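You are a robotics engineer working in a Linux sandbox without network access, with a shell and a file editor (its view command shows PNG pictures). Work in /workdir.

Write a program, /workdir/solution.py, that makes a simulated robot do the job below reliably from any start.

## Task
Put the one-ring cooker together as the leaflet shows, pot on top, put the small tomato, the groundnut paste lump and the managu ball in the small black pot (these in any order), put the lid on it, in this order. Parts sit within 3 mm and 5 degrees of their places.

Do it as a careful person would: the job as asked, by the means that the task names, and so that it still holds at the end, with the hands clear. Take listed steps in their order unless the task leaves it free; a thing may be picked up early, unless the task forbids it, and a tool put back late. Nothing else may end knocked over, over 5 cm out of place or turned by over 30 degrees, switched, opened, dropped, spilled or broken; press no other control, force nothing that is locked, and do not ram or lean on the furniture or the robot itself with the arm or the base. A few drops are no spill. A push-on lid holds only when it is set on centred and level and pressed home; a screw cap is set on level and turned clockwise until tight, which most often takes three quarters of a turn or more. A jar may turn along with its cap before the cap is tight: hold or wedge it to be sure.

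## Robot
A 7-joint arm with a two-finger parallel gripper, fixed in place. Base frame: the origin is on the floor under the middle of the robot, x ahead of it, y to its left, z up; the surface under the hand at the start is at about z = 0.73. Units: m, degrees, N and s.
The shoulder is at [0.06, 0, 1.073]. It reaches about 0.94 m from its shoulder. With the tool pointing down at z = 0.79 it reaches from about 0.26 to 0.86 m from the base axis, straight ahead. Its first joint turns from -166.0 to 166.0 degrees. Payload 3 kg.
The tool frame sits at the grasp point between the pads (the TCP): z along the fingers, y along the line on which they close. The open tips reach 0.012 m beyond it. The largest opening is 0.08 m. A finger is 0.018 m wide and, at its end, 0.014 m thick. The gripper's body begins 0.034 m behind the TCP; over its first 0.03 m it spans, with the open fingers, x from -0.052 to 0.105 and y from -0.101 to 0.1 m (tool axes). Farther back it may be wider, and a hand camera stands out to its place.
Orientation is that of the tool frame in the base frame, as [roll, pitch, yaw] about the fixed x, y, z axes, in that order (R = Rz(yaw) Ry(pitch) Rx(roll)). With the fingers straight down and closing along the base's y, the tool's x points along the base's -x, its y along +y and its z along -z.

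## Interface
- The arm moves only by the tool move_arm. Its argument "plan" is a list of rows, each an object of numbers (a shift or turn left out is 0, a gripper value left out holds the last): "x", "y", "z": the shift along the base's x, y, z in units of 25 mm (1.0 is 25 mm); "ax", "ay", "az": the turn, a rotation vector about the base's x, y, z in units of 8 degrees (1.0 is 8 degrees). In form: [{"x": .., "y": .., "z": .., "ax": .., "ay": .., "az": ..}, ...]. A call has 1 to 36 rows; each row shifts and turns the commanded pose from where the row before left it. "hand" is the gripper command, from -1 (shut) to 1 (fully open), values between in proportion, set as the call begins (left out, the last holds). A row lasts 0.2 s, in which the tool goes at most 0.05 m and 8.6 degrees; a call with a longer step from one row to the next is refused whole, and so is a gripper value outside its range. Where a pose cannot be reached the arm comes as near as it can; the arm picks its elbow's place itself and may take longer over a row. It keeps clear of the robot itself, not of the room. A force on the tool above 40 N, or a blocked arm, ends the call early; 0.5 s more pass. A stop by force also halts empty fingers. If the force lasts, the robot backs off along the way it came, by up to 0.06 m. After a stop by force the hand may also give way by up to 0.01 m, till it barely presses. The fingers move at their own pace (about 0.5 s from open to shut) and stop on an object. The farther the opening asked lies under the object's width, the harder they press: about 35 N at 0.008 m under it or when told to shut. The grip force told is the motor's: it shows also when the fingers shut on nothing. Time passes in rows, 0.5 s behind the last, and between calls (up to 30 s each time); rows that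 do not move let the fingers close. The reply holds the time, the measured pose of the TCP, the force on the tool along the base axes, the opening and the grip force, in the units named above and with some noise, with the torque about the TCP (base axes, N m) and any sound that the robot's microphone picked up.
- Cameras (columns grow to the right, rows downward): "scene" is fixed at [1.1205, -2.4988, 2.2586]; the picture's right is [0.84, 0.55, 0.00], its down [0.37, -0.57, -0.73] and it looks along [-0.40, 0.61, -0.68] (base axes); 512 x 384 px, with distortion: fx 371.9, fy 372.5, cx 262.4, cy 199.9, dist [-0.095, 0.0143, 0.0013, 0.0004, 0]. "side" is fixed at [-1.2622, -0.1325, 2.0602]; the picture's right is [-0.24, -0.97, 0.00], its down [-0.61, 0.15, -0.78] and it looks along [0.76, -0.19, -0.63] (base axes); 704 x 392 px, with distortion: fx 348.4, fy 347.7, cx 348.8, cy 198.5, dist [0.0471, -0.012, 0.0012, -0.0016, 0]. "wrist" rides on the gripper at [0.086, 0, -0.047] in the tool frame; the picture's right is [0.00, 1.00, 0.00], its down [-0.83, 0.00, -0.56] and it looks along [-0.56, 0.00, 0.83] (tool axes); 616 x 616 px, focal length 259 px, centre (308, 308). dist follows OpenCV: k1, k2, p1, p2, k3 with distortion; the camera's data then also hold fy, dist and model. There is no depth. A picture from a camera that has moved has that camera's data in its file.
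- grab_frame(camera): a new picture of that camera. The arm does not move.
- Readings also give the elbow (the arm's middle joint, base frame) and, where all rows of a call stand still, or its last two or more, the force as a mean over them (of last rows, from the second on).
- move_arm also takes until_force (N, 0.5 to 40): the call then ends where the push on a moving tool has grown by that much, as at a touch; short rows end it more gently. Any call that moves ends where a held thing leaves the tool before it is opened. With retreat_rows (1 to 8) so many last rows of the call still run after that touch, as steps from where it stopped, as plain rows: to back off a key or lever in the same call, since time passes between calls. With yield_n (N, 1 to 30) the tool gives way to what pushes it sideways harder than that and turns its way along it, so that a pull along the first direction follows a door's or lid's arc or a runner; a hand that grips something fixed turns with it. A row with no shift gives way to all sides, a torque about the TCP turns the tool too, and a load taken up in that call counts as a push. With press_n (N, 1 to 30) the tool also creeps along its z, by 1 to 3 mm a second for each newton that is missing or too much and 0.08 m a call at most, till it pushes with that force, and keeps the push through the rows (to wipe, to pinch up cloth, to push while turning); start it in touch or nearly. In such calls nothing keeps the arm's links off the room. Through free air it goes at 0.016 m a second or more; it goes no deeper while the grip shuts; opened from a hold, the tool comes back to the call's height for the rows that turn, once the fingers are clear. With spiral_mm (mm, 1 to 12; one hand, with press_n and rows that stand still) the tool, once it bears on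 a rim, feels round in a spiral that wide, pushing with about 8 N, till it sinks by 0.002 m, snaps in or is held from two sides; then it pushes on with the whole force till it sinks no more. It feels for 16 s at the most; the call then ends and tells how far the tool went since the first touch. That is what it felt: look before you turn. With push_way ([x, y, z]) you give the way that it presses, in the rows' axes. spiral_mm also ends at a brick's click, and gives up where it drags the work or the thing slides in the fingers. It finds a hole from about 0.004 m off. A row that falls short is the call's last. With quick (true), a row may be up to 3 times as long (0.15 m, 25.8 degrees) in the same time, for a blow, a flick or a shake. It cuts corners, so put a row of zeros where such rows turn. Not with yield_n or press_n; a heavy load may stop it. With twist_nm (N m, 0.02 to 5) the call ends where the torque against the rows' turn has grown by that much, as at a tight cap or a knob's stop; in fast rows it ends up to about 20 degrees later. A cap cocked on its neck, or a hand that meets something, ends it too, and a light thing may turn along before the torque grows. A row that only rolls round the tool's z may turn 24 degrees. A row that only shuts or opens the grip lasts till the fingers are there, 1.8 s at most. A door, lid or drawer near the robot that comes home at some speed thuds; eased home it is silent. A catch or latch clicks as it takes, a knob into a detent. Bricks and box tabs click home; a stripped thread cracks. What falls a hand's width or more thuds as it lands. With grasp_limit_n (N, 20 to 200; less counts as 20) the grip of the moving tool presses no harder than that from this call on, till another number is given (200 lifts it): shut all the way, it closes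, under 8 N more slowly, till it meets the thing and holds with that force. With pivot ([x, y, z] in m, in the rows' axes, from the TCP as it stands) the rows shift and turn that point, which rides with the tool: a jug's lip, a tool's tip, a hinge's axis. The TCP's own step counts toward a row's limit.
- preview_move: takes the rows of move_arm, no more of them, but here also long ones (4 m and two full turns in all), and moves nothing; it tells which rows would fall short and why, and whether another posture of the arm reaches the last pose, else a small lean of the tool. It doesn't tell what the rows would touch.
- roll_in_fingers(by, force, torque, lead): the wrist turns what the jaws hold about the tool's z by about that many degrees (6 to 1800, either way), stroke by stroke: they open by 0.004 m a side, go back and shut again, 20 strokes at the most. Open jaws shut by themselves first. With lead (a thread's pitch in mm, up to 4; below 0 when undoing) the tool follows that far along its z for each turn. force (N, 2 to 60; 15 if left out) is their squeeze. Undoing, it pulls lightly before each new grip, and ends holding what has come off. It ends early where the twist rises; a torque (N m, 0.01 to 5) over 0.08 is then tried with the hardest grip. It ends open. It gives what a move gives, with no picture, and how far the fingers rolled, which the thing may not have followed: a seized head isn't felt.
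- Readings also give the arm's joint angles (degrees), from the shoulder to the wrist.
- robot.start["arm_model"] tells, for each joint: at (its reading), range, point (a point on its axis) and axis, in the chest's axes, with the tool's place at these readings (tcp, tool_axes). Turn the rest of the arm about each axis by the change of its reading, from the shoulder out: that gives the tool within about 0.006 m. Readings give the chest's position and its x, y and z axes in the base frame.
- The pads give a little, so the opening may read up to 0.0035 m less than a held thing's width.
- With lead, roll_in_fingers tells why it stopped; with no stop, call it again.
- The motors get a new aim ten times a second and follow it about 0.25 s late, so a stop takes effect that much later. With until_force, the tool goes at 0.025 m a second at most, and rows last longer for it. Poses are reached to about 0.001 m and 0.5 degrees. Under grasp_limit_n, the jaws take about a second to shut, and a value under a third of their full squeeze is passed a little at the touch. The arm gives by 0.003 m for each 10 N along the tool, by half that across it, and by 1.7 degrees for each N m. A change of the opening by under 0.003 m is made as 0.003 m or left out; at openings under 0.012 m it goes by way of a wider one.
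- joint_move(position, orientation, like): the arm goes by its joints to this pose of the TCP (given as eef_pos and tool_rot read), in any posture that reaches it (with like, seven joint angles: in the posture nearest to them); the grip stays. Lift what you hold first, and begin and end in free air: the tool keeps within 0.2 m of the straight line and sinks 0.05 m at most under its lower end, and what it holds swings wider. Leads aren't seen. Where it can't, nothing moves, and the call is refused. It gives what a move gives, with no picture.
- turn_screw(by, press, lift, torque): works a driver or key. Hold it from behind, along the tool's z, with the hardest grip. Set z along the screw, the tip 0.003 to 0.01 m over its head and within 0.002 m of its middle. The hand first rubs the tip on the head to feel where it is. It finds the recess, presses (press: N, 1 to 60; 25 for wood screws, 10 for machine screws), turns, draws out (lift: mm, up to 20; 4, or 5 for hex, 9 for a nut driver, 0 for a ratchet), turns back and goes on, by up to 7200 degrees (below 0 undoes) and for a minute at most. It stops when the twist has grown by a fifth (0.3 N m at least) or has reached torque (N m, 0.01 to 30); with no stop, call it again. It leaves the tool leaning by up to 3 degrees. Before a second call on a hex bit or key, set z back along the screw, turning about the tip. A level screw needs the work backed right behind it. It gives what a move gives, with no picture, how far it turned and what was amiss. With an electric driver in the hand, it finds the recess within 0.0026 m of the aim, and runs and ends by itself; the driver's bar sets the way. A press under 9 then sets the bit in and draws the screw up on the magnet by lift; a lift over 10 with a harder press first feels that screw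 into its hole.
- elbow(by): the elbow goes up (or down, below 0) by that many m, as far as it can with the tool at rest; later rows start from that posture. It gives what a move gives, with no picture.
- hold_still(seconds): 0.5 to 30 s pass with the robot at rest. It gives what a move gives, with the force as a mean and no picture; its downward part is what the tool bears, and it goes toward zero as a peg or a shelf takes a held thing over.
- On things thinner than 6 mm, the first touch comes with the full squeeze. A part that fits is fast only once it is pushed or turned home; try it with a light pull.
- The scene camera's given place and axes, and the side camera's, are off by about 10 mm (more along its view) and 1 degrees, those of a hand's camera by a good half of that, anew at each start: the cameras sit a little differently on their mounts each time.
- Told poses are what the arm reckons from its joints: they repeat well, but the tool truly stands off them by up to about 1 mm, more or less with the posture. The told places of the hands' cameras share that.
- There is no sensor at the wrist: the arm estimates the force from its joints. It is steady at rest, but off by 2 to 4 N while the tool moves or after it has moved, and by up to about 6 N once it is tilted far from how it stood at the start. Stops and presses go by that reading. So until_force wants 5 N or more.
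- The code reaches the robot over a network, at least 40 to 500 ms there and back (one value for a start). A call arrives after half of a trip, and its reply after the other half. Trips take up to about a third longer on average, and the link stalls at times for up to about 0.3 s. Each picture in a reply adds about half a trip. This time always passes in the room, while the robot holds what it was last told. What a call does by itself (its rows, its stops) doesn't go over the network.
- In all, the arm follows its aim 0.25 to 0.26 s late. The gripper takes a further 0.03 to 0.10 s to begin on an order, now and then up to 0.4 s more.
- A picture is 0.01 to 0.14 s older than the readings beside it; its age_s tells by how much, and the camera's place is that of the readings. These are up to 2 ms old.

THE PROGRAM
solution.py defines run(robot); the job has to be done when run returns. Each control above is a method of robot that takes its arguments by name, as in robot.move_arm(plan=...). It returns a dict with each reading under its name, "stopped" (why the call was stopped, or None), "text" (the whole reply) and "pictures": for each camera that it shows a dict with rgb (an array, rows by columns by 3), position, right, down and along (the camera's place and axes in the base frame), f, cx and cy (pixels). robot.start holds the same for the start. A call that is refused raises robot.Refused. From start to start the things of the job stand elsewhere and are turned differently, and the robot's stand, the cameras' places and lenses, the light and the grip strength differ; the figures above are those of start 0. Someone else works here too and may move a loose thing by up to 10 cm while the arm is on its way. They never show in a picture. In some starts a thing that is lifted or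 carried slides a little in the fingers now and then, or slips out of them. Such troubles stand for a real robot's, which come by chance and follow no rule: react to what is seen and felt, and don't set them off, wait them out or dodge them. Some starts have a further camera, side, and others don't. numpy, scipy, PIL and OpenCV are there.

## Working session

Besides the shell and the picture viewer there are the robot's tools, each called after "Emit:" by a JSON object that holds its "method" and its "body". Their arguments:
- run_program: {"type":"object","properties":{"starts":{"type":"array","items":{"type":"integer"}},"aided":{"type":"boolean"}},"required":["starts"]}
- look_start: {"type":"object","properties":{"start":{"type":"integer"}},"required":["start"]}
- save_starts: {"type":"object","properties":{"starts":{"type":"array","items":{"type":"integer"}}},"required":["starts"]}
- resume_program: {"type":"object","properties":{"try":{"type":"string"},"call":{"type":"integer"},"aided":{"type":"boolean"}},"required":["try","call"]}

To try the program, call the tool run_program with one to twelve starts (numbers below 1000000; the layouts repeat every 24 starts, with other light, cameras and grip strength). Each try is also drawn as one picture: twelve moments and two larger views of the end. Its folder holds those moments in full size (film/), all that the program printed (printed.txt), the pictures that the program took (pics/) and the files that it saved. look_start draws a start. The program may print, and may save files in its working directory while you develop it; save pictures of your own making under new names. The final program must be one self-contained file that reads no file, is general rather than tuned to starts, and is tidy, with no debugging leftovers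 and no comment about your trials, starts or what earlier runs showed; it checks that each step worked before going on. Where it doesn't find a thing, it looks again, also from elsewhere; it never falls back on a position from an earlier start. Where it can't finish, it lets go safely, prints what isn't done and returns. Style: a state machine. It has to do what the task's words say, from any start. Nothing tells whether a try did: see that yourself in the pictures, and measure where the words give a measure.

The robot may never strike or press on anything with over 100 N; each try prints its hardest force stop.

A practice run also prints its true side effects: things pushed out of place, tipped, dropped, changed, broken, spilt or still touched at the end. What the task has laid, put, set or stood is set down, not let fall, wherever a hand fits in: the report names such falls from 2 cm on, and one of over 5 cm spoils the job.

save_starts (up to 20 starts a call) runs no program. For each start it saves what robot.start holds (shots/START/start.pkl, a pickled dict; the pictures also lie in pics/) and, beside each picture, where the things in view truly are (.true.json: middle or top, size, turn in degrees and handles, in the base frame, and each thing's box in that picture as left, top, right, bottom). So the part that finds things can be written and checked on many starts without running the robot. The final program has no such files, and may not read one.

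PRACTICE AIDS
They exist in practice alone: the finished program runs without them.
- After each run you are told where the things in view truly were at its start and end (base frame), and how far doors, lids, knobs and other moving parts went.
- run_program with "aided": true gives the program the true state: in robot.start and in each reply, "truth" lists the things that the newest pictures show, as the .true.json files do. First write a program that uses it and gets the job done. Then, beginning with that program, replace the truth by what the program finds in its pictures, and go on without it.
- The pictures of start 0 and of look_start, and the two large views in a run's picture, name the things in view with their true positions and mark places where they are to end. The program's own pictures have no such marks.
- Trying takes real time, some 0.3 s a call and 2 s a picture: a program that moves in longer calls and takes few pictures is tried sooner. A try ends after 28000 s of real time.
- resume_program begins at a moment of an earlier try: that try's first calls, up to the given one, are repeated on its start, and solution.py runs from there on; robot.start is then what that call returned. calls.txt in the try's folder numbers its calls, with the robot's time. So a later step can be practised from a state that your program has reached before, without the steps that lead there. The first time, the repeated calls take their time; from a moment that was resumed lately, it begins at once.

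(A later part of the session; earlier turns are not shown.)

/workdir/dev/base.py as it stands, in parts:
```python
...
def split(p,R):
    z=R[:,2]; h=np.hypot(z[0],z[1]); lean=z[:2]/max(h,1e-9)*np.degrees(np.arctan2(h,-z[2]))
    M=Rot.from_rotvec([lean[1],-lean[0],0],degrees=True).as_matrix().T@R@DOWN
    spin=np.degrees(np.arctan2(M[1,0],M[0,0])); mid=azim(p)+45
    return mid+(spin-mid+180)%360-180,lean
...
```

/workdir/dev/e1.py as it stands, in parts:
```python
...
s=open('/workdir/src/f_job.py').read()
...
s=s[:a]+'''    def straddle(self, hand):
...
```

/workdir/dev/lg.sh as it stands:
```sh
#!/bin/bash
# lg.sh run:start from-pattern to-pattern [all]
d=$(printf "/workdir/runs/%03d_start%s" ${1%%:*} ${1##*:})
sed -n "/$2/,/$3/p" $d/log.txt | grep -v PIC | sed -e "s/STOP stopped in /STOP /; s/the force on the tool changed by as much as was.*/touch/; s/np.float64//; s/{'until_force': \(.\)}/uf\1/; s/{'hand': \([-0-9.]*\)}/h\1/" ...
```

```bash
cd /workdir/dev; ./lg.sh 73:151 "choose groundnut" "choose lid" all | cut -c1-150; cat ../runs/073_start151/printed.txt
```

```text
== choose groundnut paste -> APPROACH cpu0.0
   plan ([-9.867, 0.525, 0.76, 10.0, 0.0, 0.0], 0.0, None) cpu0.5
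  #357 640.4s n17 h0.55 [0.576, -0.0901, 0.9487] s20 p0.3 r0.2 w0.0617 g0.1 F[2.1, 0.1, 3.7]    
  #358 642.3s n6  [0.5767, -0.0902, 0.86] s20 p-0.1 r0.0 w0.0617 g0.0 F[2.3, -0.5, 2.0]    
   track groundnut paste True [0.5775, -0.0899, 0.738] y0.0 t0.0 1.00/67 c0.77 err[0.5, 0.1, -0.5] dy0.0 tt0
  #360 644.6s n6 h0.55 [0.5765, -0.0901, 0.8005] s20 p-0.1 r0.0 w0.0617 g0.1 F[-0.4, 0.6, 1.9]    
   track groundnut paste True [0.5778, -0.0899, 0.738] y0.0 t0.0 1.00/63 c0.71 err[0.8, 0.1, -0.5] dy0.0 tt0
== approach groundnut paste -> GRASP cpu1.1
  #362 648.2s n13 uf8 [0.5778, -0.0896, 0.7602] s20 p-0.1 r0.0 w0.0617 g0.0 F[0.9, 0.0, 5.6]    
  #363 649.6s n3 h0.275 [0.5777, -0.0897, 0.7602] s20 p-0.1 r-0.0 w0.0508 g0.1 F[-0.1, -1.3, 4.7]    
  #364 651.0s n3 h0.411 [0.5777, -0.0897, 0.7602] s20 p-0.1 r-0.0 w0.0568 g0.1 F[-0.1, -1.3, 4.7]    
  #365 652.5s n3 h0.246 [0.5777, -0.0897, 0.7602] s20 p-0.1 r-0.0 w0.0498 g0.1 F[-0.1, -1.4, 4.6]    
  #366 653.6s n0 {'seconds': 0.5} [0.5777, -0.0897, 0.7602] s20 p-0.1 r-0.0 w0.0498 g0.1 F[-0.1, -1.3, 4.7]    
  #367 654.7s n0 {'seconds': 0.5} [0.5777, -0.0897, 0.7602] s20 p-0.1 r-0.0 w0.0498 g0.0 F[-0.1, -1.3, 4.6]    
  #368 655.8s n0 {'seconds': 0.5} [0.5777, -0.0897, 0.7602] s20 p-0.1 r-0.0 w0.0498 g0.0 F[-0.1, -1.3, 4.7]    
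  #369 657.2s n3 h0.386 [0.5777, -0.0897, 0.7602] s20 p-0.1 r-0.0 w0.0558 g0.1 F[-0.2, -1.3, 4.7]    
  #370 658.6s n3 h0.221 [0.5777, -0.0898, 0.7602] s20 p-0.1 r-0.0 w0.049 g0.5 F[-0.1, -1.3, 4.6]    
  #371 659.8s n0 {'seconds': 0.5} [0.5777, -0.0897, 0.7602] s20 p-0.1 r-0.0 w0.049 g0.2 F[-0.2, -1.4, 4.6]    
  #372 660.9s n0 {'seconds': 0.5} [0.5777, -0.0897, 0.7602] s20 p-0.1 r-0.0 w0.049 g0.4 F[-0.1, -1.3, 4.7]    
  #373 662.0s n0 {'seconds': 0.5} [0.5777, -0.0897, 0.7602] s20 p-0.1 r-0.0 w0.049 g0.1 F[-0.1, -1.4, 4.6]    
  #374 663.4s n3 h0.366 [0.5777, -0.0897, 0.7602] s20 p-0.1 r-0.0 w0.055 g0.0 F[-0.1, -1.3, 4.5]    
  #375 664.8s n3 h0.202 [0.5777, -0.0898, 0.7602] s20 p-0.1 r-0.0 w0.048 g0.4 F[-0.2, -1.4, 4.6]    
  #376 665.9s n0 {'seconds': 0.5} [0.5777, -0.0898, 0.7602] s20 p-0.1 r-0.0 w0.048 g0.5 F[-0.1, -1.4, 4.6]    
  #377 667.0s n0 {'seconds': 0.5} [0.5777, -0.0897, 0.7602] s20 p-0.1 r-0.0 w0.048 g0.3 F[-0.1, -1.4, 4.5]    
  #378 668.2s n0 {'seconds': 0.5} [0.5777, -0.0897, 0.7602] s20 p-0.1 r-0.0 w0.048 g0.2 F[-0.1, -1.3, 4.6]    
  #379 669.4s n3 h0.341 [0.5777, -0.0897, 0.7602] s20 p-0.1 r-0.0 w0.054 g0.0 F[-0.2, -1.4, 4.6]    
  #380 671.1s n3 h0.176 [0.5778, -0.0898, 0.7602] s20 p-0.1 r-0.0 w0.047 g0.5 F[-0.2, -1.2, 4.6]    
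  #381 672.2s n0 {'seconds': 0.5} [0.5778, -0.0898, 0.7602] s20 p-0.1 r-0.0 w0.047 g0.7 F[-0.2, -1.2, 4.5]    
  #382 673.3s n0 {'seconds': 0.5} [0.5778, -0.0899, 0.7602] s20 p-0.1 r-0.0 w0.047 g0.5 F[-0.2, -1.3, 4.5]    
  #383 674.5s n0 {'seconds': 0.5} [0.5778, -0.0899, 0.7602] s20 p-0.1 r-0.0 w0.047 g0.8 F[-0.2, -1.3, 4.5]    
  #384 676.5s n7  [0.5772, -0.0897, 0.7687] s20 p-0.1 r-0.0 w0.047 g0.2 F[0.4, -0.4, 1.1]    
  #385 677.6s n0 {'seconds': 0.5} [0.5772, -0.0897, 0.7687] s20 p-0.1 r-0.0 w0.047 g0.7 F[0.4, -0.4, 1.1]    
  #386 678.7s n0 {'seconds': 0.5} [0.5772, -0.0898, 0.7687] s20 p-0.1 r-0.0 w0.047 g0.8 F[0.4, -0.4, 1.2]    
  #387 679.8s n0 {'seconds': 0.5} [0.5772, -0.0897, 0.7687] s20 p-0.1 r-0.0 w0.047 g1.0 F[0.4, -0.4, 1.2]    
  #388 681.8s n7 uf8 [0.5771, -0.0897, 0.7605] s20 p-0.1 r-0.0 w0.047 g0.4 F[1.9, 0.7, 2.5]    
  #389 683.0s n3 h0.316 [0.5771, -0.0898, 0.7605] s20 p-0.1 r0.0 w0.053 g0.1 F[1.7, -0.5, 1.9]    
  #390 684.2s n3 h0.151 [0.5771, -0.0899, 0.7605] s20 p-0.1 r0.0 w0.044 g2.7 F[1.8, -0.6, 1.9] STOP row 3: the held thing left the tool; the commanded
  #391 685.3s n0 {'seconds': 0.5} [0.5772, -0.0899, 0.7605] s20 p-0.1 r0.0 w0.0415 g10.0 F[1.8, -0.6, 1.6]    
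  #392 686.4s n0 {'seconds': 0.5} [0.5772, -0.0899, 0.7604] s20 p-0.1 r0.0 w0.046 g0.3 F[1.8, -0.6, 1.7]    
  #393 687.5s n0 {'seconds': 0.5} [0.5772, -0.0899, 0.7604] s20 p-0.1 r0.0 w0.046 g0.6 F[1.7, -0.6, 1.7]    
  #394 689.5s n7  [0.5769, -0.0903, 0.7679] s20 p-0.1 r0.0 w0.046 g0.7 F[2.6, 2.2, 2.1]    
  #395 690.7s n0 {'seconds': 0.5} [0.5769, -0.0903, 0.7678] s20 p-0.1 r0.0 w0.046 g1.0 F[2.6, 2.1, 2.2]    
  #396 691.8s n0 {'seconds': 0.5} [0.5769, -0.0903, 0.7678] s20 p-0.1 r0.0 w0.046 g0.6 F[2.6, 2.2, 2.1]    
  #397 692.9s n0 {'seconds': 0.5} [0.5769, -0.0903, 0.7678] s20 p-0.1 r0.0 w0.046 g0.8 F[2.6, 2.2, 2.2]    
  #398 694.7s n6 uf8 [0.5776, -0.0899, 0.7605] s20 p-0.1 r-0.0 w0.046 g0.6 F[-0.9, -0.1, 2.7]    
  #399 695.9s n3 h0.269 [0.5776, -0.0899, 0.7606] s20 p-0.1 r-0.0 w0.051 g0.0 F[-0.9, -0.1, 3.1]    
  #400 697.1s n3 h0.104 [0.5775, -0.0899, 0.7605] s20 p-0.1 r-0.0 w0.042 g2.5 F[-1.1, 0.1, 4.2] STOP row 3: the held thing left the tool; the commande
  #401 698.2s n0 {'seconds': 0.5} [0.5774, -0.0898, 0.7606] s20 p-0.1 r-0.0 w0.04 g11.5 F[0.6, 0.6, 3.6]    
  #402 699.3s n0 {'seconds': 0.5} [0.5774, -0.0898, 0.7605] s20 p-0.1 r-0.0 w0.041 g13.2 F[0.5, 0.8, 3.4]    
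  #403 700.4s n0 {'seconds': 0.5} [0.5773, -0.0898, 0.7605] s20 p-0.1 r-0.0 w0.0445 g0.9 F[0.5, 0.7, 3.8]    
  #404 702.4s n7  [0.577, -0.0901, 0.7685] s20 p-0.1 r-0.0 w0.0442 g0.6 F[1.6, 1.9, 0.7]    
  #405 703.5s n0 {'seconds': 0.5} [0.577, -0.0901, 0.7684] s20 p-0.1 r-0.0 w0.0442 g0.6 F[1.5, 1.9, 0.8]    
  #406 704.6s n0 {'seconds': 0.5} [0.5771, -0.0901, 0.7684] s20 p-0.1 r-0.0 w0.0442 g0.9 F[1.5, 1.9, 0.8]    
  #407 705.8s n0 {'seconds': 0.5} [0.5771, -0.0901, 0.7684] s20 p-0.1 r-0.0 w0.0442 g0.5 F[1.5, 2.0, 0.8]    
  #408 707.8s n7 uf8 [0.5769, -0.0891, 0.7604] s19 p-0.1 r0.0 w0.0442 g0.8 F[-0.6, 0.1, 2.3]    
  #409 709.0s n3 h0.222 [0.5769, -0.0891, 0.7604] s19 p-0.1 r0.0 w0.0493 g0.0 F[-0.6, 0.2, 2.8]    
  #410 710.3s n3 h0.057 [0.5769, -0.0892, 0.7604] s19 p-0.1 r0.1 w0.04 g2.4 F[-0.6, 0.1, 2.8] STOP row 3: the held thing left the tool; the commanded 
  #411 711.4s n0 {'seconds': 0.5} [0.5769, -0.0892, 0.7604] s19 p-0.1 r0.1 w0.0428 g1.4 F[-0.7, 0.2, 2.8]    
  #412 712.5s n0 {'seconds': 0.5} [0.5769, -0.0892, 0.7604] s19 p-0.1 r0.0 w0.0428 g1.1 F[-0.6, 0.2, 2.8]    
  #413 713.6s n0 {'seconds': 0.5} [0.5769, -0.0892, 0.7604] s19 p-0.1 r0.0 w0.0428 g0.9 F[-0.6, 0.2, 2.8]    
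  #414 715.6s n7  [0.5766, -0.0897, 0.7678] s20 p-0.1 r0.1 w0.0428 g1.7 F[-0.4, 0.4, 1.8]    
  #415 716.8s n0 {'seconds': 0.5} [0.5766, -0.0897, 0.7677] s20 p-0.1 r0.1 w0.0428 g0.5 F[-0.4, 0.5, 1.8]    
  #416 717.9s n0 {'seconds': 0.5} [0.5766, -0.0897, 0.7677] s20 p-0.1 r0.1 w0.0428 g1.1 F[-0.4, 0.4, 1.8]    
  #417 719.0s n0 {'seconds': 0.5} [0.5766, -0.0897, 0.7677] s20 p-0.1 r0.1 w0.0428 g1.3 F[-0.4, 0.4, 1.8]    
== grasp groundnut paste -> CARRY cpu0.2
  #418 721.0s n7  [0.5776, -0.0898, 0.7886] s20 p-0.1 r0.1 w0.0428 g0.6 F[2.7, -0.6, 2.2]    
  #419 726.4s n21  [0.745, -0.0503, 0.9546] s84 p-0.1 r-0.1 w0.0428 g0.8 F[0.2, 1.4, 2.1]    
  #420 727.6s n3  [0.7459, -0.0498, 0.9319] s84 p-0.1 r-0.1 w0.0428 g1.5 F[0.6, -0.8, -0.7]    
== carry groundnut paste -> LINE_UP cpu0.6
   held True [0.7464, -0.05, 0.9092] y70.0 t0.2 slid [0.1 0.  0.3] 1.00/38 c0.82 err[1.4, 1.9, -1.3] dy1.0 tt0
   measure cooker [0.7504, -0.0198, 0.73] y0.0 t0.0 1.00/177 c0.35 err[0.4, 0.2, 0.0] dy0.0 tt0
   measure pot [0.7511, -0.0197, 0.834] y89.9 t0.0 0.88/192 c0.44 err[0.1, 0.3, 0.0] dy-0.1 tt0
== line_up groundnut paste -> SET_DOWN cpu0.9
  #422 731.7s n12 uf7 [0.7447, -0.0498, 0.8926] s84 p0.3 r0.2 w0.0428 g0.8 F[1.4, 3.0, 2.7]    
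  #423 734.7s n12 uf5 [0.7448, -0.0493, 0.8793] s84 p-0.2 r-0.1 w0.0428 g1.4 F[1.0, 1.9, 2.2]    
  #424 736.1s n3 h0.35 [0.7448, -0.0493, 0.8793] s84 p-0.2 r-0.1 w0.0537 g0.0 F[1.0, 1.9, 2.7]    
  #425 738.5s n9  [0.7449, -0.0491, 0.9085] s84 p-0.2 r-0.1 w0.0537 g0.0 F[1.3, -0.4, -0.4]    
  #426 740.2s n5  [0.7447, -0.0499, 0.9696] s84 p-0.1 r-0.1 w0.0537 g0.1 F[0.5, 0.3, -0.1]    
== set_down groundnut paste -> VERIFY cpu0.0
  #427 742.8s n9  [0.7596, 0.0111, 1.039] s73 p30.1 r-0.4 w0.0537 g0.1 F[0.4, -0.7, 1.4]    
   measure cooker [0.7504, -0.0197, 0.73] y0.0 t0.0 0.98/65 c0.10 err[0.4, 0.3, 0.0] dy0.0 tt0
   measure pot [0.7515, -0.0194, 0.834] y90.0 t0.0 1.00/316 c0.69 err[0.5, 0.6, 0.0] dy-0.0 tt0
   locate managu ball True [0.7124, -0.0012, 0.838] y-0.0 t0.0 0.35/62 c0.69 err[1.4, -0.2, -2.1] dy7.0 tt0
   locate tomato True [0.7619, 0.0128, 0.838] y-0.0 t0.0 1.00/59 c0.80 err[0.9, 0.8, 1.2] dy1.0 tt8
   locate groundnut paste True [0.7452, -0.0514, 0.838] y-0.0 t0.0 1.00/58 c0.80 err[1.2, 0.6, -0.5] dy6.0 tt0
   seated pot True [ 0.5 -0.1  0. ] [0.7515, -0.0194, 0.834] y90.0 t0.0
== verify groundnut paste -> CHOOSE cpu0.7
== choose lid -> APPROACH cpu0.0
done 8 calls 470 {'CARRY:burner crown': 2, 'RECOVER:burner crown': 1, 'APPROACH:managu ball': 5, 'RECOVER:managu ball': 4, 'APPROACH:lid': 2, 'CARRY:lid': 2, 'RECOVER:lid': 1, 'SEARCH:lid': 1}
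```

```bash
cd /workdir/dev; ./lg.sh 73:151 "choose managu" "grasp managu ball -> CARRY" all | grep -v "n0 {'seconds" | cut -c1-140 | head -75
```

```text
== choose managu ball -> APPROACH cpu0.0
   plan ([-1.048, 0.517, 0.76, 20.0, -15.0, 0.0], 2.1, None) cpu0.6
  #116 255.2s n10 h0.625 [0.5764, -0.0089, 0.9461] s21 p-15.1 r0.1 w0.0653 g0.1 F[1.6, -0.8, 4.1]    
  #117 257.0s n6  [0.5756, -0.0093, 0.8601] s21 p-15.0 r0.1 w0.0653 g0.1 F[2.3, 0.9, 3.5]    
   track managu ball True [0.5775, -0.0093, 0.738] y-0.0 t0.0 0.92/71 c0.82 err[0.5, -0.3, -2.1] dy-0.0 tt0
  #119 259.2s n6 h0.625 [0.5763, -0.0101, 0.8005] s21 p-15.0 r0.1 w0.0653 g0.0 F[0.8, -1.9, 5.0]    
   track managu ball True [0.5767, -0.0099, 0.738] y-0.0 t0.0 0.78/63 c0.82 err[-0.3, -0.9, -2.1] dy-0.0 tt0
== approach managu ball -> GRASP cpu1.2
  #121 262.8s n13 uf8 [0.5745, -0.0098, 0.7605] s21 p-15.0 r-0.4 w0.0653 g0.1 F[0.9, -1.0, 2.9]    
  #122 264.2s n3 h0.385 [0.5745, -0.0098, 0.7605] s21 p-15.0 r-0.4 w0.0553 g0.1 F[0.9, -1.0, 2.9]    
  #123 265.6s n3 h0.524 [0.5745, -0.0099, 0.7605] s21 p-15.0 r-0.4 w0.0612 g0.1 F[0.9, -1.0, 2.8]    
  #124 267.1s n3 h0.359 [0.5745, -0.0099, 0.7605] s21 p-15.0 r-0.4 w0.0542 g0.0 F[1.0, -1.1, 2.9]    
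  #128 271.8s n3 h0.496 [0.5745, -0.0099, 0.7605] s21 p-15.0 r-0.4 w0.0602 g0.1 F[0.9, -0.9, 2.8]    
  #129 273.2s n3 h0.331 [0.5745, -0.0099, 0.7605] s21 p-15.0 r-0.4 w0.0532 g0.1 F[0.9, -1.0, 2.9]    
  #133 277.8s n3 h0.471 [0.5745, -0.0099, 0.7605] s21 p-15.0 r-0.4 w0.0592 g0.0 F[0.8, -0.9, 2.9]    
  #134 279.6s n3 h0.306 [0.5745, -0.0098, 0.7605] s21 p-15.0 r-0.4 w0.0525 g0.9 F[0.8, -0.8, 2.9]    
  #138 284.4s n3 h0.453 [0.5745, -0.0098, 0.7605] s21 p-15.0 r-0.4 w0.0585 g0.1 F[1.0, -0.8, 2.9]    
  #139 286.0s n5  [0.575, -0.0102, 0.775] s21 p-15.1 r0.1 w0.0585 g0.2 F[1.8, -0.6, 1.2]    
  #140 287.2s n3 h0.289 [0.575, -0.0102, 0.775] s21 p-15.1 r0.1 w0.0515 g0.1 F[1.8, -0.5, 1.2]    
  #141 289.1s n17 uf8 [0.5751, -0.0101, 0.7707] s21 p-15.0 r0.1 w0.0517 g0.4 F[2.5, 1.6, 4.5] STOP row 6: touch
  #142 290.5s n3 h0.625 [0.5752, -0.0101, 0.7707] s21 p-15.1 r0.1 w0.0648 g0.0 F[2.5, 1.6, 4.5]    
== grasp managu ball -> RECOVER cpu0.1
  #143 292.3s n6  [0.575, -0.0102, 0.811] s21 p-15.0 r0.1 w0.0648 g0.0 F[1.5, -1.3, 1.9]    
== recover managu ball -> APPROACH cpu0.0
   plan ([-1.095, 0.517, 0.76, -0.0, -0.0, 0.0], 2.1, None) cpu0.5
  #144 295.4s n9 h0.625 [0.5761, -0.0099, 0.8607] s1 p0.1 r-0.1 w0.0648 g0.0 F[2.2, -0.9, 3.0]    
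   track managu ball True [0.5774, -0.0088, 0.738] y-0.0 t0.0 0.97/71 c0.86 err[0.4, 0.2, -2.1] dy-0.0 tt0
  #146 297.8s n7 h0.625 [0.5761, -0.0086, 0.7997] s1 p-0.1 r0.4 w0.0648 g0.1 F[0.1, -1.0, 3.0]    
   track managu ball True [0.5771, -0.0086, 0.738] y-0.0 t0.0 0.79/66 c0.85 err[0.1, 0.4, -2.1] dy-0.0 tt0
== approach managu ball -> GRASP cpu1.1
  #148 301.4s n13 uf8 [0.5773, -0.009, 0.7606] s1 p0.2 r-0.1 w0.0648 g0.0 F[1.4, 0.0, 3.2]    
  #149 302.7s n3  [0.5766, -0.008, 0.7608] s1 p0.2 r-0.1 w0.0648 g0.1 F[1.9, 0.1, 1.4]    
  #150 303.9s n3 h0.385 [0.5766, -0.0081, 0.7608] s1 p0.2 r-0.1 w0.0558 g0.1 F[1.9, -0.1, 1.3]    
  #151 305.1s n3 h0.536 [0.5766, -0.0081, 0.7607] s1 p0.2 r-0.1 w0.0617 g0.1 F[1.9, 0.0, 1.4]    
  #152 306.3s n3 h0.371 [0.5766, -0.008, 0.7608] s1 p0.2 r-0.1 w0.0548 g0.1 F[1.9, 0.0, 1.5]    
  #156 310.9s n3 h0.511 [0.5766, -0.008, 0.7608] s1 p0.2 r-0.1 w0.0607 g0.1 F[1.8, -0.1, 1.5]    
  #157 312.1s n3 h0.347 [0.5766, -0.0081, 0.7608] s1 p0.2 r-0.1 w0.054 g0.4 F[1.8, -0.2, 1.5]    
  #161 317.1s n3 h0.491 [0.5766, -0.008, 0.7608] s1 p0.2 r-0.1 w0.06 g0.0 F[1.8, 0.0, 1.4]    
  #162 318.7s n5  [0.5762, -0.0082, 0.7749] s1 p-0.1 r0.3 w0.06 g0.1 F[1.8, 0.7, 2.2]    
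  #163 320.1s n3 h0.326 [0.5762, -0.0083, 0.7748] s1 p-0.1 r0.3 w0.053 g0.1 F[1.8, 0.7, 2.2]    
  #164 321.3s n3  [0.5762, -0.0084, 0.7757] s1 p0.1 r-0.1 w0.053 g0.1 F[1.8, -1.0, 1.9]    
  #165 325.5s n18 uf8 [0.5764, -0.0088, 0.7599] s1 p-0.2 r-0.3 w0.0532 g0.9 F[0.1, 0.2, 3.3]    
  #169 330.9s n7  [0.5763, -0.0079, 0.7683] s1 p0.0 r0.4 w0.0532 g0.7 F[3.2, -1.7, 1.5]    
  #173 336.1s n6 uf8 [0.5764, -0.009, 0.7601] s1 p-0.2 r-0.2 w0.0532 g1.1 F[1.7, -0.8, 3.4]    
  #174 337.5s n3 h0.466 [0.5764, -0.0089, 0.7601] s1 p-0.2 r-0.2 w0.0583 g0.1 F[1.7, -0.8, 3.9]    
  #175 339.1s n5  [0.5767, -0.0084, 0.7757] s1 p0.2 r0.0 w0.0583 g0.1 F[0.5, 0.2, 0.2]    
  #176 340.5s n3 h0.301 [0.5767, -0.0084, 0.7757] s1 p0.2 r0.0 w0.0522 g0.0 F[0.6, 0.2, 0.2]    
  #177 344.1s n18 uf8 [0.5766, -0.0075, 0.7641] s1 p0.2 r-0.1 w0.0522 g0.0 F[1.2, -1.1, 2.9] STOP row 15: touch
  #181 348.8s n3 h0.446 [0.576, -0.0079, 0.7641] s1 p-0.1 r0.1 w0.0575 g0.0 F[2.6, -1.1, 2.5]    
  #182 350.4s n5  [0.5764, -0.0087, 0.7753] s1 p-0.1 r0.1 w0.0575 g0.2 F[0.4, -0.7, 2.6]    
  #183 351.8s n3 h0.282 [0.5764, -0.0087, 0.7753] s1 p-0.1 r0.1 w0.0515 g0.0 F[0.5, -0.7, 2.5]    
  #184 355.1s n17 uf8 [0.5774, -0.0083, 0.7657] s1 p0.0 r-0.4 w0.0515 g0.1 F[1.0, -2.0, 3.8] STOP row 13: touch
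  #185 356.5s n3 h0.625 [0.5768, -0.0086, 0.7658] s1 p0.4 r-0.1 w0.0648 g0.1 F[2.7, -1.3, 3.9]    
== grasp managu ball -> RECOVER cpu0.1
  #186 358.3s n6  [0.5765, -0.0089, 0.8059] s1 p0.4 r-0.1 w0.0648 g0.0 F[-0.5, 0.1, 2.4]    
== recover managu ball -> APPROACH cpu0.0
   plan ([-0.917, 0.517, 0.76, -30.0, -8.0, 0.0], 3.6, None) cpu0.6
  #187 361.6s n10 h0.625 [0.5759, -0.0079, 0.8604] s-29 p-8.2 r0.1 w0.0648 g0.0 F[1.5, -1.1, 2.0]    
   track managu ball True [0.5749, -0.0082, 0.738] y-0.0 t0.0 0.94/71 c0.87 err[-0.1, 0.8, -2.1] dy-6.0 tt0
  #189 364.0s n7 h0.625 [0.5739, -0.0079, 0.8002] s-29 p-7.8 r-0.1 w0.0648 g0.1 F[2.9, -1.0, 3.4]    
   track managu ball True [0.5749, -0.0082, 0.738] y-0.0 t0.0 0.80/65 c0.71 err[-0.1, 0.8, -2.1] dy-6.0 tt0
== approach managu ball -> GRASP cpu1.1
  #191 367.6s n13 uf8 [0.5733, -0.0073, 0.7606] s-29 p-8.2 r0.1 w0.0648 g0.2 F[3.4, -2.6, 4.3]    
  #192 369.0s n3 h0.385 [0.5732, -0.0073, 0.7606] s-29 p-8.2 r0.1 w0.0558 g0.2 F[3.5, -2.5, 4.3]    
  #193 370.5s n3 h0.536 [0.5732, -0.0073, 0.7606] s-29 p-8.2 r0.1 w0.0617 g0.1 F[3.4, -2.6, 4.2]    
  #194 371.9s n3 h0.371 [0.5732, -0.0073, 0.7606] s-29 p-8.2 r0.1 w0.0548 g0.1 F[3.5, -2.6, 4.3]    
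  #198 376.6s n3 h0.511 [0.5732, -0.0073, 0.7606] s-29 p-8.2 r0.1 w0.0607 g0.0 F[3.4, -2.6, 4.2]    
  #199 378.0s n3 h0.347 [0.5732, -0.0073, 0.7606] s-29 p-8.2 r0.1 w0.0537 g0.1 F[3.4, -2.6, 4.3]    
  #203 382.8s n3 h0.483 [0.5732, -0.0073, 0.7606] s-29 p-8.2 r0.1 w0.0597 g0.1 F[3.4, -2.7, 4.1]    
  #204 384.2s n3 h0.319 [0.5733, -0.0073, 0.7606] s-29 p-8.2 r0.1 w0.0527 g0.0 F[3.4, -2.6, 4.2]    
  #208 389.0s n3 h0.458 [0.5732, -0.0073, 0.7606] s-29 p-8.2 r0.1 w0.0587 g0.0 F[3.4, -2.5, 4.2]    
  #209 390.4s n3 h0.294 [0.5732, -0.0073, 0.7606] s-29 p-8.2 r0.1 w0.0517 g0.2 F[3.5, -2.6, 4.2]    
  #213 395.0s n3 h0.433 [0.5732, -0.0073, 0.7606] s-29 p-8.2 r0.1 w0.0578 g0.1 F[3.5, -2.6, 4.1]    
  #214 396.6s n5  [0.574, -0.0076, 0.7753] s-29 p-8.3 r0.1 w0.0578 g0.0 F[0.3, 0.3, 2.6]    
  #215 398.0s n3 h0.269 [0.574, -0.0077, 0.7754] s-29 p-7.8 r-0.2 w0.0508 g0.1 F[1.1, 0.9, 1.7]    
```

```bash
cd /workdir/dev; cat > t_ladder.py <<'EOF'
import sys,glob,re
name=sys.argv[1]
for run in sys.argv[2:]:
  for d in sorted(glob.glob(f'/workdir/runs/{int(run):03d}_start*')):
    L=open(d+'/log.txt').read().split('\n')
    on=False
    for l in L:
        if l.startswith('== approach '+name) and 'GRASP' in l: on=True; seq=[]; continue
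        if on and l.startswith('== grasp'):
            on=False
            out=[];i=0
            z0=seq[0][1] if seq else 0
            while i<len(seq):
                if i+3<len(seq) and all(s[0] for s in seq[i+1:i+4]) and not seq[i][0]:
                    g=[s[3] for s in seq[i:i+4]]; up=seq[i][1]-z0>0.005
                    t=('^' if up else f'{seq[i+3][2]*1000:.1f}:')+f'{sum(g)/4:.2f}'
                    if max(g)>3: t+=f'!{max(g):.0f}'
                    if max(g)>0.3 or sum(g)>1 or up: out.append(t)
                    i+=4
                else:
                    if seq[i][4]: out.append(f'T{(seq[i][1]-z0)*1000:.0f}@{seq[i][2]*1000:.1f}')
                    i+=1
            print(d[-12:].replace('_start',':'),' '.join(out),l.split('->')[1].split()[0][:3])
        if on:
            m=re.match(r"  #\d+ \S+ n(\d+) (\{.*\})? ?\[([^\]]*)\].* w(\S+) g(\S+) F",l)
            if m: seq.append(('seconds' in (m[2] or ''),float(m[3].split(',')[2]),float(m[4]),float(m[5]),'force on the tool' in l))
EOF
python3 t_ladder.py groundnut 27 57 67 73
```

```text
027:108 T6@47.3 REC
027:108 ^0.28 ^0.30 ^0.80 CAR
027:111 T5@45.5 REC
027:111 ^0.30 ^1.05 CAR
027:112 ^0.05 T9@45.3 REC
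027:112 ^0.08 ^0.38 ^0.60 CAR
027:112 ^0.68 CAR
027:113 ^0.95 CAR
027:114 T4@45.8 REC
027:114 ^0.10 ^0.95 CAR
027:114 ^0.45 ^0.42 ^0.68 CAR
027:115 47.2:0.85 CAR
027:116 T5@47.4 REC
027:116 ^1.38 CAR
027:117 ^0.12 ^0.08 ^1.00 CAR
027:118 T8@47.0 REC
027:118 ^0.08 ^0.45 ^0.93 CAR
027:119 ^0.57 CAR
/027:98 ^0.55 ^1.15 CAR
057:120 ^0.62 CAR
057:121 ^0.67 CAR
057:122 ^0.93 CAR
057:123 T4@45.6 ^0.40 ^0.53 T8@40.4 REC
057:123 ^0.10 ^0.30 T7@45.0 REC
057:123 T4@46.8 ^1.05 CAR
057:124 ^0.03 T3@45.2 ^0.57 CAR
057:125 ^0.05 ^0.57 CAR
057:125 ^0.65 CAR
057:125 ^0.15 ^0.23 ^0.48 ^0.88 CAR
057:126 ^0.23 ^0.55 ^0.85 CAR
057:127 ^0.03 ^0.05 ^0.10 ^0.82 CAR
057:128 ^0.33 ^0.68 CAR
057:129 ^0.20 T6@48.3 T7@47.9 REC
057:129 ^0.25 T10@44.5 REC
057:129 ^0.10 ^0.50 T8@44.5 REC
057:129 ^0.45 T7@47.9 REC
057:129 ^0.28 ^0.33 T7@44.8 REC
057:129 ^0.03 ^0.42 T7@44.5 REC
057:129 ^0.50 T5@41.0 REC
057:129 ^0.00 T5@46.7 REC
057:129 ^0.00 ^0.10 ^0.20 ^0.72 CAR
057:130 ^0.23 ^0.55 ^0.73 CAR
057:131 ^0.40 ^0.33 ^0.85 CAR
057:131 48.3:0.80 CAR
067:132 49.3:0.38 47.9:0.55 47.3:0.95 ^1.10 CAR
067:134 46.7:0.30 45.8:0.55 44.9:0.70 ^0.62 44.1:1.05 ^1.27 CAR
067:135 46.5:0.40 45.5:0.38 44.4:0.70 ^0.95 CAR
067:137 49.5:0.40 48.5:0.40 48.0:0.53 47.3:1.02 ^0.68 46.5:1.20 ^1.07 CAR
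067:138 46.6:0.47 44.3:1.73 ^1.30 CAR
067:139 49.4:0.42 48.6:0.65 ^0.17 47.9:0.53 47.1:0.80 ^0.55 46.4:0.95 ^0.95 CAR
067:140 49.2:0.48 48.4:0.35 47.6:0.23 46.8:0.70 ^1.07 CAR
067:142 49.8:0.45 48.8:0.58 ^0.30 T6@48.8 REC
067:142 48.0:0.28 47.0:0.50 44.5:1.70 ^1.25 CAR
067:143 46.8:0.33 44.3:1.28 ^0.88 CAR
073:144 49.2:0.23 48.3:0.25 47.5:1.02 ^0.62 45.4:1.50 ^1.32 CAR
073:145 46.4:0.30 45.6:0.65 ^0.40 44.8:0.65 ^0.70 44.0:0.97 ^0.78 43.6:1.15 ^1.05 CAR
073:146 49.2:0.35 48.5:0.23 47.4:0.72 ^0.72 46.6:0.82 ^0.95 CAR
073:147 46.4:0.38 45.4:0.50 44.5:0.68 ^0.57 43.8:0.93 ^1.05 CAR
073:148 46.4:0.33 43.8:1.20 ^1.38 CAR
073:149 46.5:0.28 45.2:0.80 ^0.05 43.5:1.05 ^1.12 CAR
073:150 47.1:0.45 46.0:0.75 ^0.53 45.2:0.65 ^0.57 44.5:0.75 ^0.68 43.7:1.15 ^1.15 CAR
073:151 49.0:0.30 48.0:0.35 47.0:0.62 ^0.68 46.0:3.40!10 ^0.78 44.5:7.02!13 ^0.65 42.8:1.45 ^1.15 CAR
073:157 46.5:0.48 45.3:0.68 ^0.90 CAR
073:158 47.0:0.28 46.1:0.25 45.1:0.78 ^0.53 43.5:1.35 ^1.32 CAR
073:160 47.3:0.33 46.2:0.40 45.5:0.88 ^0.70 REC
073:160 45.8:0.38 45.1:0.62 ^0.70 44.4:0.90 44.4:0.72 43.7:1.32 ^1.20 CAR
073:165 46.7:0.42 46.1:0.53 45.2:0.78 45.2:0.88 CAR
```

```bash
cd /workdir/dev; for r in 67:138 67:142 73:144 73:148 73:160; do echo "--- $r $(grep -c grasp_limit ../runs/0${r%%:*}_start${r##*:}/log.txt) $(grep -A1 'approach burner crown -> GRASP' -A3 ../runs/0${r%%:*}_start${r##*:}/log.txt | grep -o "hand': -1.*g[0-9.]*" | head -1 | grep -o 'g[0-9.]*$')"; ./lg.sh $r "choose groundnut" "grasp groundnut paste -> CARRY" all | grep '^  #' | sed -E "s/\[0\.[0-9]*, -?0\.[0-9]*, (0\.[0-9]*)\] s.* w/\1 w/; s/F\[.*\]//; s/\{'seconds': 0.5\}//" | awk '{printf "%s %s %s %s %s %s| ", $4,$5,$6,$7,$8,$9} END {print ""}' | cut -c1-1800; done; grep "hand': -1" ../runs/073_start1*/log.txt | grep -o "start[0-9]*\|g[0-9.]*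 F" | paste - - | awk '!s[$1]++' | tr '\n' ' '
```

```text
--- 67:138 5 g39.3
h0.55 0.9477 w0.0615 g0.1  | 0.8602 w0.0615 g0.3   | h0.55 0.7999 w0.0615 g0.1  | uf8 0.7601 w0.0615 g0.2  | h0.275 0.7601 w0.0506 g0.0  | h0.406 0.7601 w0.0567 g0.0  | h0.241 0.7601 w0.0496 g0.0  | 0.7601 w0.0496 g0.0   | 0.7601 w0.0496 g0.1   | 0.7601 w0.0496 g0.1   | h0.381 0.7601 w0.0556 g0.1  | h0.216 0.7601 w0.0485 g0.0  | 0.7601 w0.0485 g0.1   | 0.7601 w0.0485 g0.0   | 0.7601 w0.0485 g0.1   | h0.353 0.7601 w0.0546 g0.1  | h0.189 0.7601 w0.0477 g0.0  | 0.7601 w0.0477 g0.0   | 0.7601 w0.0477 g0.0   | 0.7601 w0.0477 g0.0   | h0.333 0.7601 w0.0536 g0.2  | h0.169 0.7601 w0.0466 g0.6  | 0.7601 w0.0466 g0.4   | 0.7601 w0.0466 g0.2   | 0.7601 w0.0466 g0.7   | h0.306 0.7601 w0.0527 g0.0  | h0.141 0.7601 w0.0443 g2.0 STOP row| 0.7601 w0.0443 g1.5   | 0.7601 w0.0443 g1.6   | 0.7601 w0.0443 g1.8   | 0.7685 w0.0443 g1.0   | 0.7685 w0.0443 g1.8   | 0.7685 w0.0443 g1.4   | 0.7685 w0.0443 g1.0   | 
--- 67:142 6 g43.3
h0.55 0.9473 w0.0617 g0.0  | 0.8601 w0.0617 g0.2   | h0.55 0.8012 w0.0617 g0.1  | uf8 0.7606 w0.0617 g0.0  | h0.275 0.7607 w0.0508 g0.1  | h0.411 0.7607 w0.0568 g0.1  | h0.246 0.7607 w0.0498 g0.5  | 0.7607 w0.0498 g0.5   | 0.7607 w0.0498 g0.2   | 0.7607 w0.0498 g0.6   | h0.386 0.7607 w0.0558 g0.2  | h0.221 0.7607 w0.0488 g0.8  | 0.7607 w0.0488 g0.8   | 0.7607 w0.0488 g0.1   | 0.7607 w0.0488 g0.6   | 0.7679 w0.0488 g0.0   | 0.7679 w0.0488 g0.5   | 0.7679 w0.0488 g0.5   | 0.7679 w0.0488 g0.2   | uf8 0.7667 w0.0488 g0.0 STOP row| h0.361 0.7667 w0.0548 g0.1  | h0.196 0.7671 w0.048 g0.1  | h0.55 0.7667 w0.062 g0.0  | 0.8059 w0.062 g0.0   | h0.55 0.861 w0.062 g0.0  | h0.55 0.8008 w0.062 g0.1  | uf8 0.7602 w0.062 g0.1  | h0.275 0.7602 w0.051 g0.1  | h0.416 0.7602 w0.057 g0.0  | h0.251 0.7603 w0.05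 g0.1  | 0.7603 w0.05 g0.1   | 0.7603 w0.05 g0.0   | 0.7603 w0.05 g0.1   | h0.391 0.7602 w0.056 g0.0  | h0.226 0.7602 w0.049 g0.1  | 0.7602 w0.049 g0.0   | 0.7602 w0.049 g0.0   | 0.7603 w0.049 g0.0   | h0.366 0.7602 w0.055 g0.1  | h0.202 0.7602 w0.048 g0.7  | 0.7602 w0.048 g0.1   | 0.7602 w0.048 g0.1   | 0.7602 w0.048 g0.2   | h0.341 0.7602 w0.054 g0.1  | h0.176 0.7602 w0.047 g0.5  | 0.7602 w0.047 g0.3   | 0.7602 w0.047 g0.3   | 0.7602 w0.047 g0.9   | h0.316 0.7602 w0.053 g0.0  | h0.151 0.7601 w0.0445 g1.8 STOP row| 0.7601 w0.0445 g1.7   | 0.7601 w0.0445 g1.9   | 0.7601 w0.0445 g1.4   | 0.7687 w0.0445 g1.1   | 0.7686 w0.0445 g1.0   | 0.7686 w0.0445 g1.8   | 0.7686 w0.0445 g1.1   | 
--- 73:144 5 g40.8
h0.55 0.948 w0.0621 g0.0  | 0.8609 w0.0621 g0.0   | h0.55 0.8005 w0.0621 g0.0  | uf8 0.7599 w0.0621 g0.0  | 0.761 w0.0621 g0.1   | 0.7598 w0.0621 g0.1   | 0.761 w0.0621 g0.0   | 0.7599 w0.0621 g0.1   | h0.275 0.76 w0.0511 g0.0  | h0.418 0.7599 w0.0572 g0.1  | h0.254 0.7599 w0.0502 g0.0  | 0.7599 w0.0502 g0.0   | 0.7599 w0.0502 g0.1   | 0.76 w0.0502 g0.0   | h0.396 0.76 w0.0562 g0.0  | h0.232 0.7599 w0.0492 g0.4  | 0.7599 w0.0492 g0.1   | 0.7599 w0.0492 g0.3   | 0.7599 w0.0492 g0.1   | h0.371 0.7599 w0.0553 g0.0  | h0.206 0.7599 w0.0483 g0.1  | 0.7599 w0.0483 g0.4   | 0.7599 w0.0483 g0.3   | 0.7599 w0.0483 g0.2   | h0.349 0.76 w0.0543 g0.1  | h0.184 0.76 w0.0475 g1.2 STOP row| 0.76 w0.0475 g0.9   | 0.76 w0.0475 g1.3   | 0.76 w0.0475 g0.7   | 0.7687 w0.0475 g0.4   | 0.7686 w0.0475 g0.5   | 0.7686 w0.0475 g0.9   | 0.7686 w0.0475 g0.7   | uf8 0.761 w0.0475 g0.5  | h0.329 0.7607 w0.0536 g0.2  | h0.164 0.7607 w0.0454 g1.4 STOP row| 0.7607 w0.0454 g1.6   | 0.7607 w0.0454 g1.7   | 0.7607 w0.0454 g1.3   | 0.768 w0.0454 g1.1   | 0.7679 w0.0454 g1.2   | 0.768 w0.0454 g1.6   | 0.768 w0.0454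 g1.4   | 
--- 73:148 5 g32.5
h0.55 0.9477 w0.0624 g0.0  | 0.8604 w0.0624 g0.1   | h0.55 0.8 w0.0624 g0.1  | uf8 0.761 w0.0624 g0.0  | 0.7606 w0.0624 g0.0   | h0.275 0.7606 w0.0514 g0.0  | h0.426 0.7606 w0.0574 g0.2  | h0.261 0.7606 w0.0504 g0.0  | 0.7606 w0.0504 g0.1   | 0.7606 w0.0504 g0.1   | 0.7606 w0.0504 g0.1   | h0.401 0.7606 w0.0564 g0.0  | h0.236 0.7606 w0.0494 g0.0  | 0.7606 w0.0494 g0.0   | 0.7606 w0.0494 g0.1   | 0.7606 w0.0494 g0.1   | h0.376 0.7606 w0.0554 g0.0  | h0.211 0.7606 w0.0484 g0.1  | 0.7606 w0.0484 g0.1   | 0.7606 w0.0484 g0.1   | 0.7606 w0.0484 g0.0   | h0.351 0.7606 w0.0544 g0.2  | h0.186 0.7606 w0.0474 g0.1  | 0.7606 w0.0474 g0.1   | 0.7606 w0.0474 g0.0   | 0.7606 w0.0474 g0.0   | h0.326 0.7606 w0.0534 g0.0  | h0.161 0.7606 w0.0464 g0.3  | 0.7606 w0.0464 g0.3   | 0.7606 w0.0464 g0.3   | 0.7606 w0.0464 g0.4   | h0.301 0.7606 w0.0516 g0.2  | h0.136 0.7606 w0.0438 g1.3  | 0.7606 w0.0438 g1.0   | 0.7606 w0.0438 g1.2   | 0.7606 w0.0438 g1.3   | 0.7682 w0.0438 g1.5   | 0.7681 w0.0438 g1.4   | 0.7681 w0.0438 g1.4   | 0.7681 w0.0438 g1.2   | 
--- 73:160 7 
h0.55 0.9496 w0.0619 g0.1  | 0.8601 w0.0619 g0.1   | h0.55 0.8003 w0.0619 g0.1  | uf8 0.7603 w0.0619 g0.0  | h0.275 0.7602 w0.0508 g0.1  | h0.411 0.7603 w0.056 g0.1  | h0.246 0.7603 w0.05 g0.0  | 0.7603 w0.05 g0.0   | 0.7603 w0.05 g0.1   | 0.7603 w0.05 g0.1   | h0.391 0.7603 w0.056 g0.0  | h0.226 0.7603 w0.049 g0.1  | 0.7603 w0.049 g0.0   | 0.7603 w0.049 g0.0   | 0.7603 w0.049 g0.1   | h0.366 0.7603 w0.0549 g0.1  | h0.202 0.7603 w0.0479 g0.2  | 0.7603 w0.0479 g0.0   | 0.7603 w0.0479 g0.1   | 0.7603 w0.0479 g0.1   | h0.338 0.7603 w0.0539 g0.1  | h0.174 0.7602 w0.0473 g0.8  | 0.7602 w0.0473 g0.1   | 0.7602 w0.0473 g0.3   | 0.7602 w0.0473 g0.1   | h0.323 0.7602 w0.0532 g0.0  | h0.159 0.7602 w0.0462 g0.6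 STOP row| 0.7602 w0.0462 g0.1   | 0.7602 w0.0462 g0.5   | 0.7602 w0.0462 g0.4   | h0.296 0.7602 w0.0522 g0.1  | h0.131 0.7601 w0.0455 g1.1  | 0.7601 w0.0455 g0.7   | 0.7601 w0.0455 g0.7   | 0.7601 w0.0455 g1.0   | 0.7687 w0.0455 g1.2   | 0.7687 w0.0451 g0.2   | 0.7688 w0.0455 g0.8   | 0.7688 w0.0455 g0.6   | uf8 0.7674 w0.0455 g0.5 STOP row| h0.278 0.7674 w0.0514 g0.1  | h0.114 0.7674 w0.0444 g0.8 STOP row| h0.55 0.7674 w0.0616 g0.0  | 0.8075 w0.0616 g0.0   | h0.55 0.8604 w0.0616 g0.1  | h0.55 0.8006 w0.0616 g0.0  | uf8 0.7602 w0.0616 g0.0  | 0.7602 w0.0616 g0.0   | h0.275 0.7602 w0.0508 g0.1  | h0.411 0.7602 w0.0567 g0.0  | h0.246 0.7602 w0.0497 g0.0  | 0.7602 w0.0497 g0.2   | 0.7602 w0.0497 g0.0   | 0.7601 w0.0497 g0.1   | h0.383 0.7602 w0.0556 g0.1  | h0.219 0.7601 w0.0486 g0.0  | 0.7601 w0.0486 g0.0   | 0.7602 w0.0486 g0.1   | 0.7601 w0.0486 g0.1   | h0.356 0.7601 w0.0546 g0.0  | h0.191 0.7601 w0.0476 g0.0  | 0.7601 w0.0476 g0.1   | 0.7601 w0.0476 g0.2   | 0.7601 w0.0476 g0.0   | h0.331 0.7601 w0.0536 g0.1  | h0.166 0.7601 w0.0465 g0.2  | 0.7601 w0.0465 g0.2   | 0.7601 
start144	g40.8 F start145	g33.7 F start146	g31.9 F start147	g43.7 F start148	g32.5 F start149	g38.6 F start150	g41.0 F start151	g21.3 F start157	g25.7 F start158	g42.7 F start160	g33.5 F start165	g23.7 F 
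```

```bash
cd /workdir/dev; cat shim.py p_base.py p_depth.py; sed -n '355,392p' ../runs/073_start151/calls.txt | cut -c1-150
```

```text
class _Shim:
    def __init__(s,r):
        s.r=r; s.start=dict(r.start)
        if 'wrist' not in (s.start.get('pictures') or {}):
            g=r.grab_frame(camera='wrist'); s.start={**r.hold_still(seconds=0.5),'pictures':g['pictures'],'truth':g.get('truth')}
    def __getattr__(s,n): return getattr(s.r,n)

_NAMES={'one-ring cooker':COOKER,'burner crown':CROWN,'little burner cap':CAP,'square pan support':SUPPORT,'small black pot':POT,'steel pot lid':LID,'small tomato':TOMATO,'groundnut paste lump':PASTE,'managu ball':MANAGU}
class _Bare(Clutter):
    def heights(s): return np.zeros(s.seen.shape)
def true_job(robot):
    job=Job(robot)
    def note(T):
        for t in T:
            k=_NAMES.get(t['name'])
            if k and 'centre' in t: job.poses[k]=level([*t['centre'][:2],TABLE+BOARD if k in FOODS else t['foot_top_z'][0]],t['yaw']+(90 if k is COOKER else 0))
    note(robot.start['truth']); job.update=lambda:note(robot.grab_frame(camera='wrist')['truth'])
    c=job.poses[MANAGU].p; job.arm.go(job.arm.tool.raised(HIGH-job.arm.tool.p[2]),hand_pose(polar(azimuth(c),0.45,HIGH),azimuth(c)),hand=1.0); job.update()
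    job.clutter=_Bare(c); return job
def food_trials(robot,take,rounds=3):
    job=true_job(robot); arm=job.arm; rng=np.random.default_rng(int(job.poses[MANAGU].p[0]*1e4))
    for i in range(rounds):
        for kind in FOODS:
            job.kind=kind; te=job.terrain(kind); p=job.poses[kind].moved(np.r_[rng.normal(0,0.0008,2),0])
            ways=[w for c,w in job.rated_ways(job.ways[kind],p,te) if c<2.5 and w.cost<0.3]
            if not ways: continue
            job.way=ways[rng.integers(len(ways))]; hand=p@job.way.hand; log=[]
            job.travel(hand.raised(0.04),hand=grip_command(job.way.opening))
            ok=take(job,hand,log); held=''
            if ok:
                arm.go(hand.raised(0.05),pace=0.01); held=f'{arm.opening*1000:.1f}:{arm.steady_squeeze():.1f}'; arm.go(hand.raised(0.012),hand.raised(0.0005),pace=0.003,until_force=7)
            arm.set_opening(job.way.opening); arm.go(hand.raised(0.06)); job.update()
            print(kind.name[:3],' '.join(log),'OK' if ok else '--',held)
HOLD={TOMATO:(0.0495,0.9,0.4),MANAGU:(0.0545,1.0,0.4),PASTE:(0.050,0.9,9)}
def take(job,hand,log):
    arm=job.arm; w,sq,contact=HOLD[job.kind]
    if not (arm.go(hand.raised(0.033), hand, pace=0.004, until_force=8) and arm.settle(hand)): return False
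    arm.set_opening(w+JAW_STEP); w=arm.opening; g=0
    for i in range(14):
        arm.set_opening(w+6*JAW_STEP); tag=''
        if g>contact:
            arm.go(hand.raised(0.015),pace=0.01); arm.set_opening(w-JAW_STEP); arm.settle(hand.raised(0.015)); nw=arm.opening
            arm.go(hand,pace=0.001,until_force=8); tag='W'+(f'!{(arm.tool.p[2]-hand.p[2])*1000:.0f}' if arm.stopped else '')
            if arm.tool.p[2]>hand.p[2]+0.004:
                log.append(f'{arm.opening*1000:.1f}{tag}:{arm.squeeze}')
                arm.set_opening(w+6*JAW_STEP); arm.go(hand,pace=0.003,until_force=8); arm.set_opening(w); nw=w; tag='back'
        else:
            arm.set_opening(w-JAW_STEP); nw=max(arm.opening,w-2*JAW_STEP)
        g=arm.steady_squeeze() if arm.squeeze>0.15 else 0
        if g>0.25 or tag: log.append(f'{arm.opening*1000:.1f}{tag}:{g:.1f}')
        w=nw
        if g>sq*0.7:
            arm.go(hand.raised(0.008),pace=0.002); s=arm.steady_squeeze(); log.append(f'L{s:.1f}')
            if s>sq: return True
            arm.go(hand,pace=0.002,until_force=8)
def run(robot): food_trials(robot,take,5)
355 635.0 s move_arm
356 635.1 s grab_frame
357 640.4 s move_arm
358 642.3 s move_arm
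359 642.4 s grab_frame
360 644.6 s move_arm
361 644.7 s grab_frame
362 648.2 s move_arm
363 649.6 s move_arm
364 651.0 s move_arm
365 652.5 s move_arm
366 653.6 s hold_still
367 654.7 s hold_still
368 655.8 s hold_still
369 657.2 s move_arm
370 658.6 s move_arm
371 659.8 s hold_still
372 660.9 s hold_still
373 662.0 s hold_still
374 663.4 s move_arm
375 664.8 s move_arm
376 665.9 s hold_still
377 667.0 s hold_still
378 668.2 s hold_still
379 669.4 s move_arm
380 671.1 s move_arm
381 672.2 s hold_still
382 673.3 s hold_still
383 674.5 s hold_still
384 676.5 s move_arm
385 677.6 s hold_still
386 678.7 s hold_still
387 679.8 s hold_still
388 681.8 s move_arm
389 683.0 s move_arm
390 684.2 s move_arm
391 685.3 s hold_still
392 686.4 s hold_still
```

```bash
cd /workdir/dev; cat > p_lunge.py <<'EOF'
def run(robot):
    def mv(w,n=3,**kw):
        r=robot.move_arm(plan=[{}]*n,hand=w/40-1,**kw); return r
    def f(r): return f"{r['opening']*1000:.1f}/{r['finger_force']}"+('S' if r['stopped'] else '')
    def spin(d): robot.move_arm(plan=[{'z':0.8}]*2+[{'az':d/8/6}]*6+[{'z':-0.2}]*8+[{}]*2)
    for limit,back in VARS:
        mv(62,grasp_limit_n=limit); spin(45)
        mv(50.8); out=[]
        for t in np.arange(49.8,42,-0.94):
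            mv(t+back); r=mv(t); s=[r]+[robot.hold_still(seconds=0.5) for _ in range(2)]
            out.append(f'{t:.1f}>'+','.join(f(x) for x in s))
        print(limit,back,' '.join(out))
import numpy as np
EOF
(cat p_lunge.py; echo "VARS=[(200,6.6),(100,3.3),(100,14),(20,6.6)]") > ../solution.py
```

```text
(no output)
```

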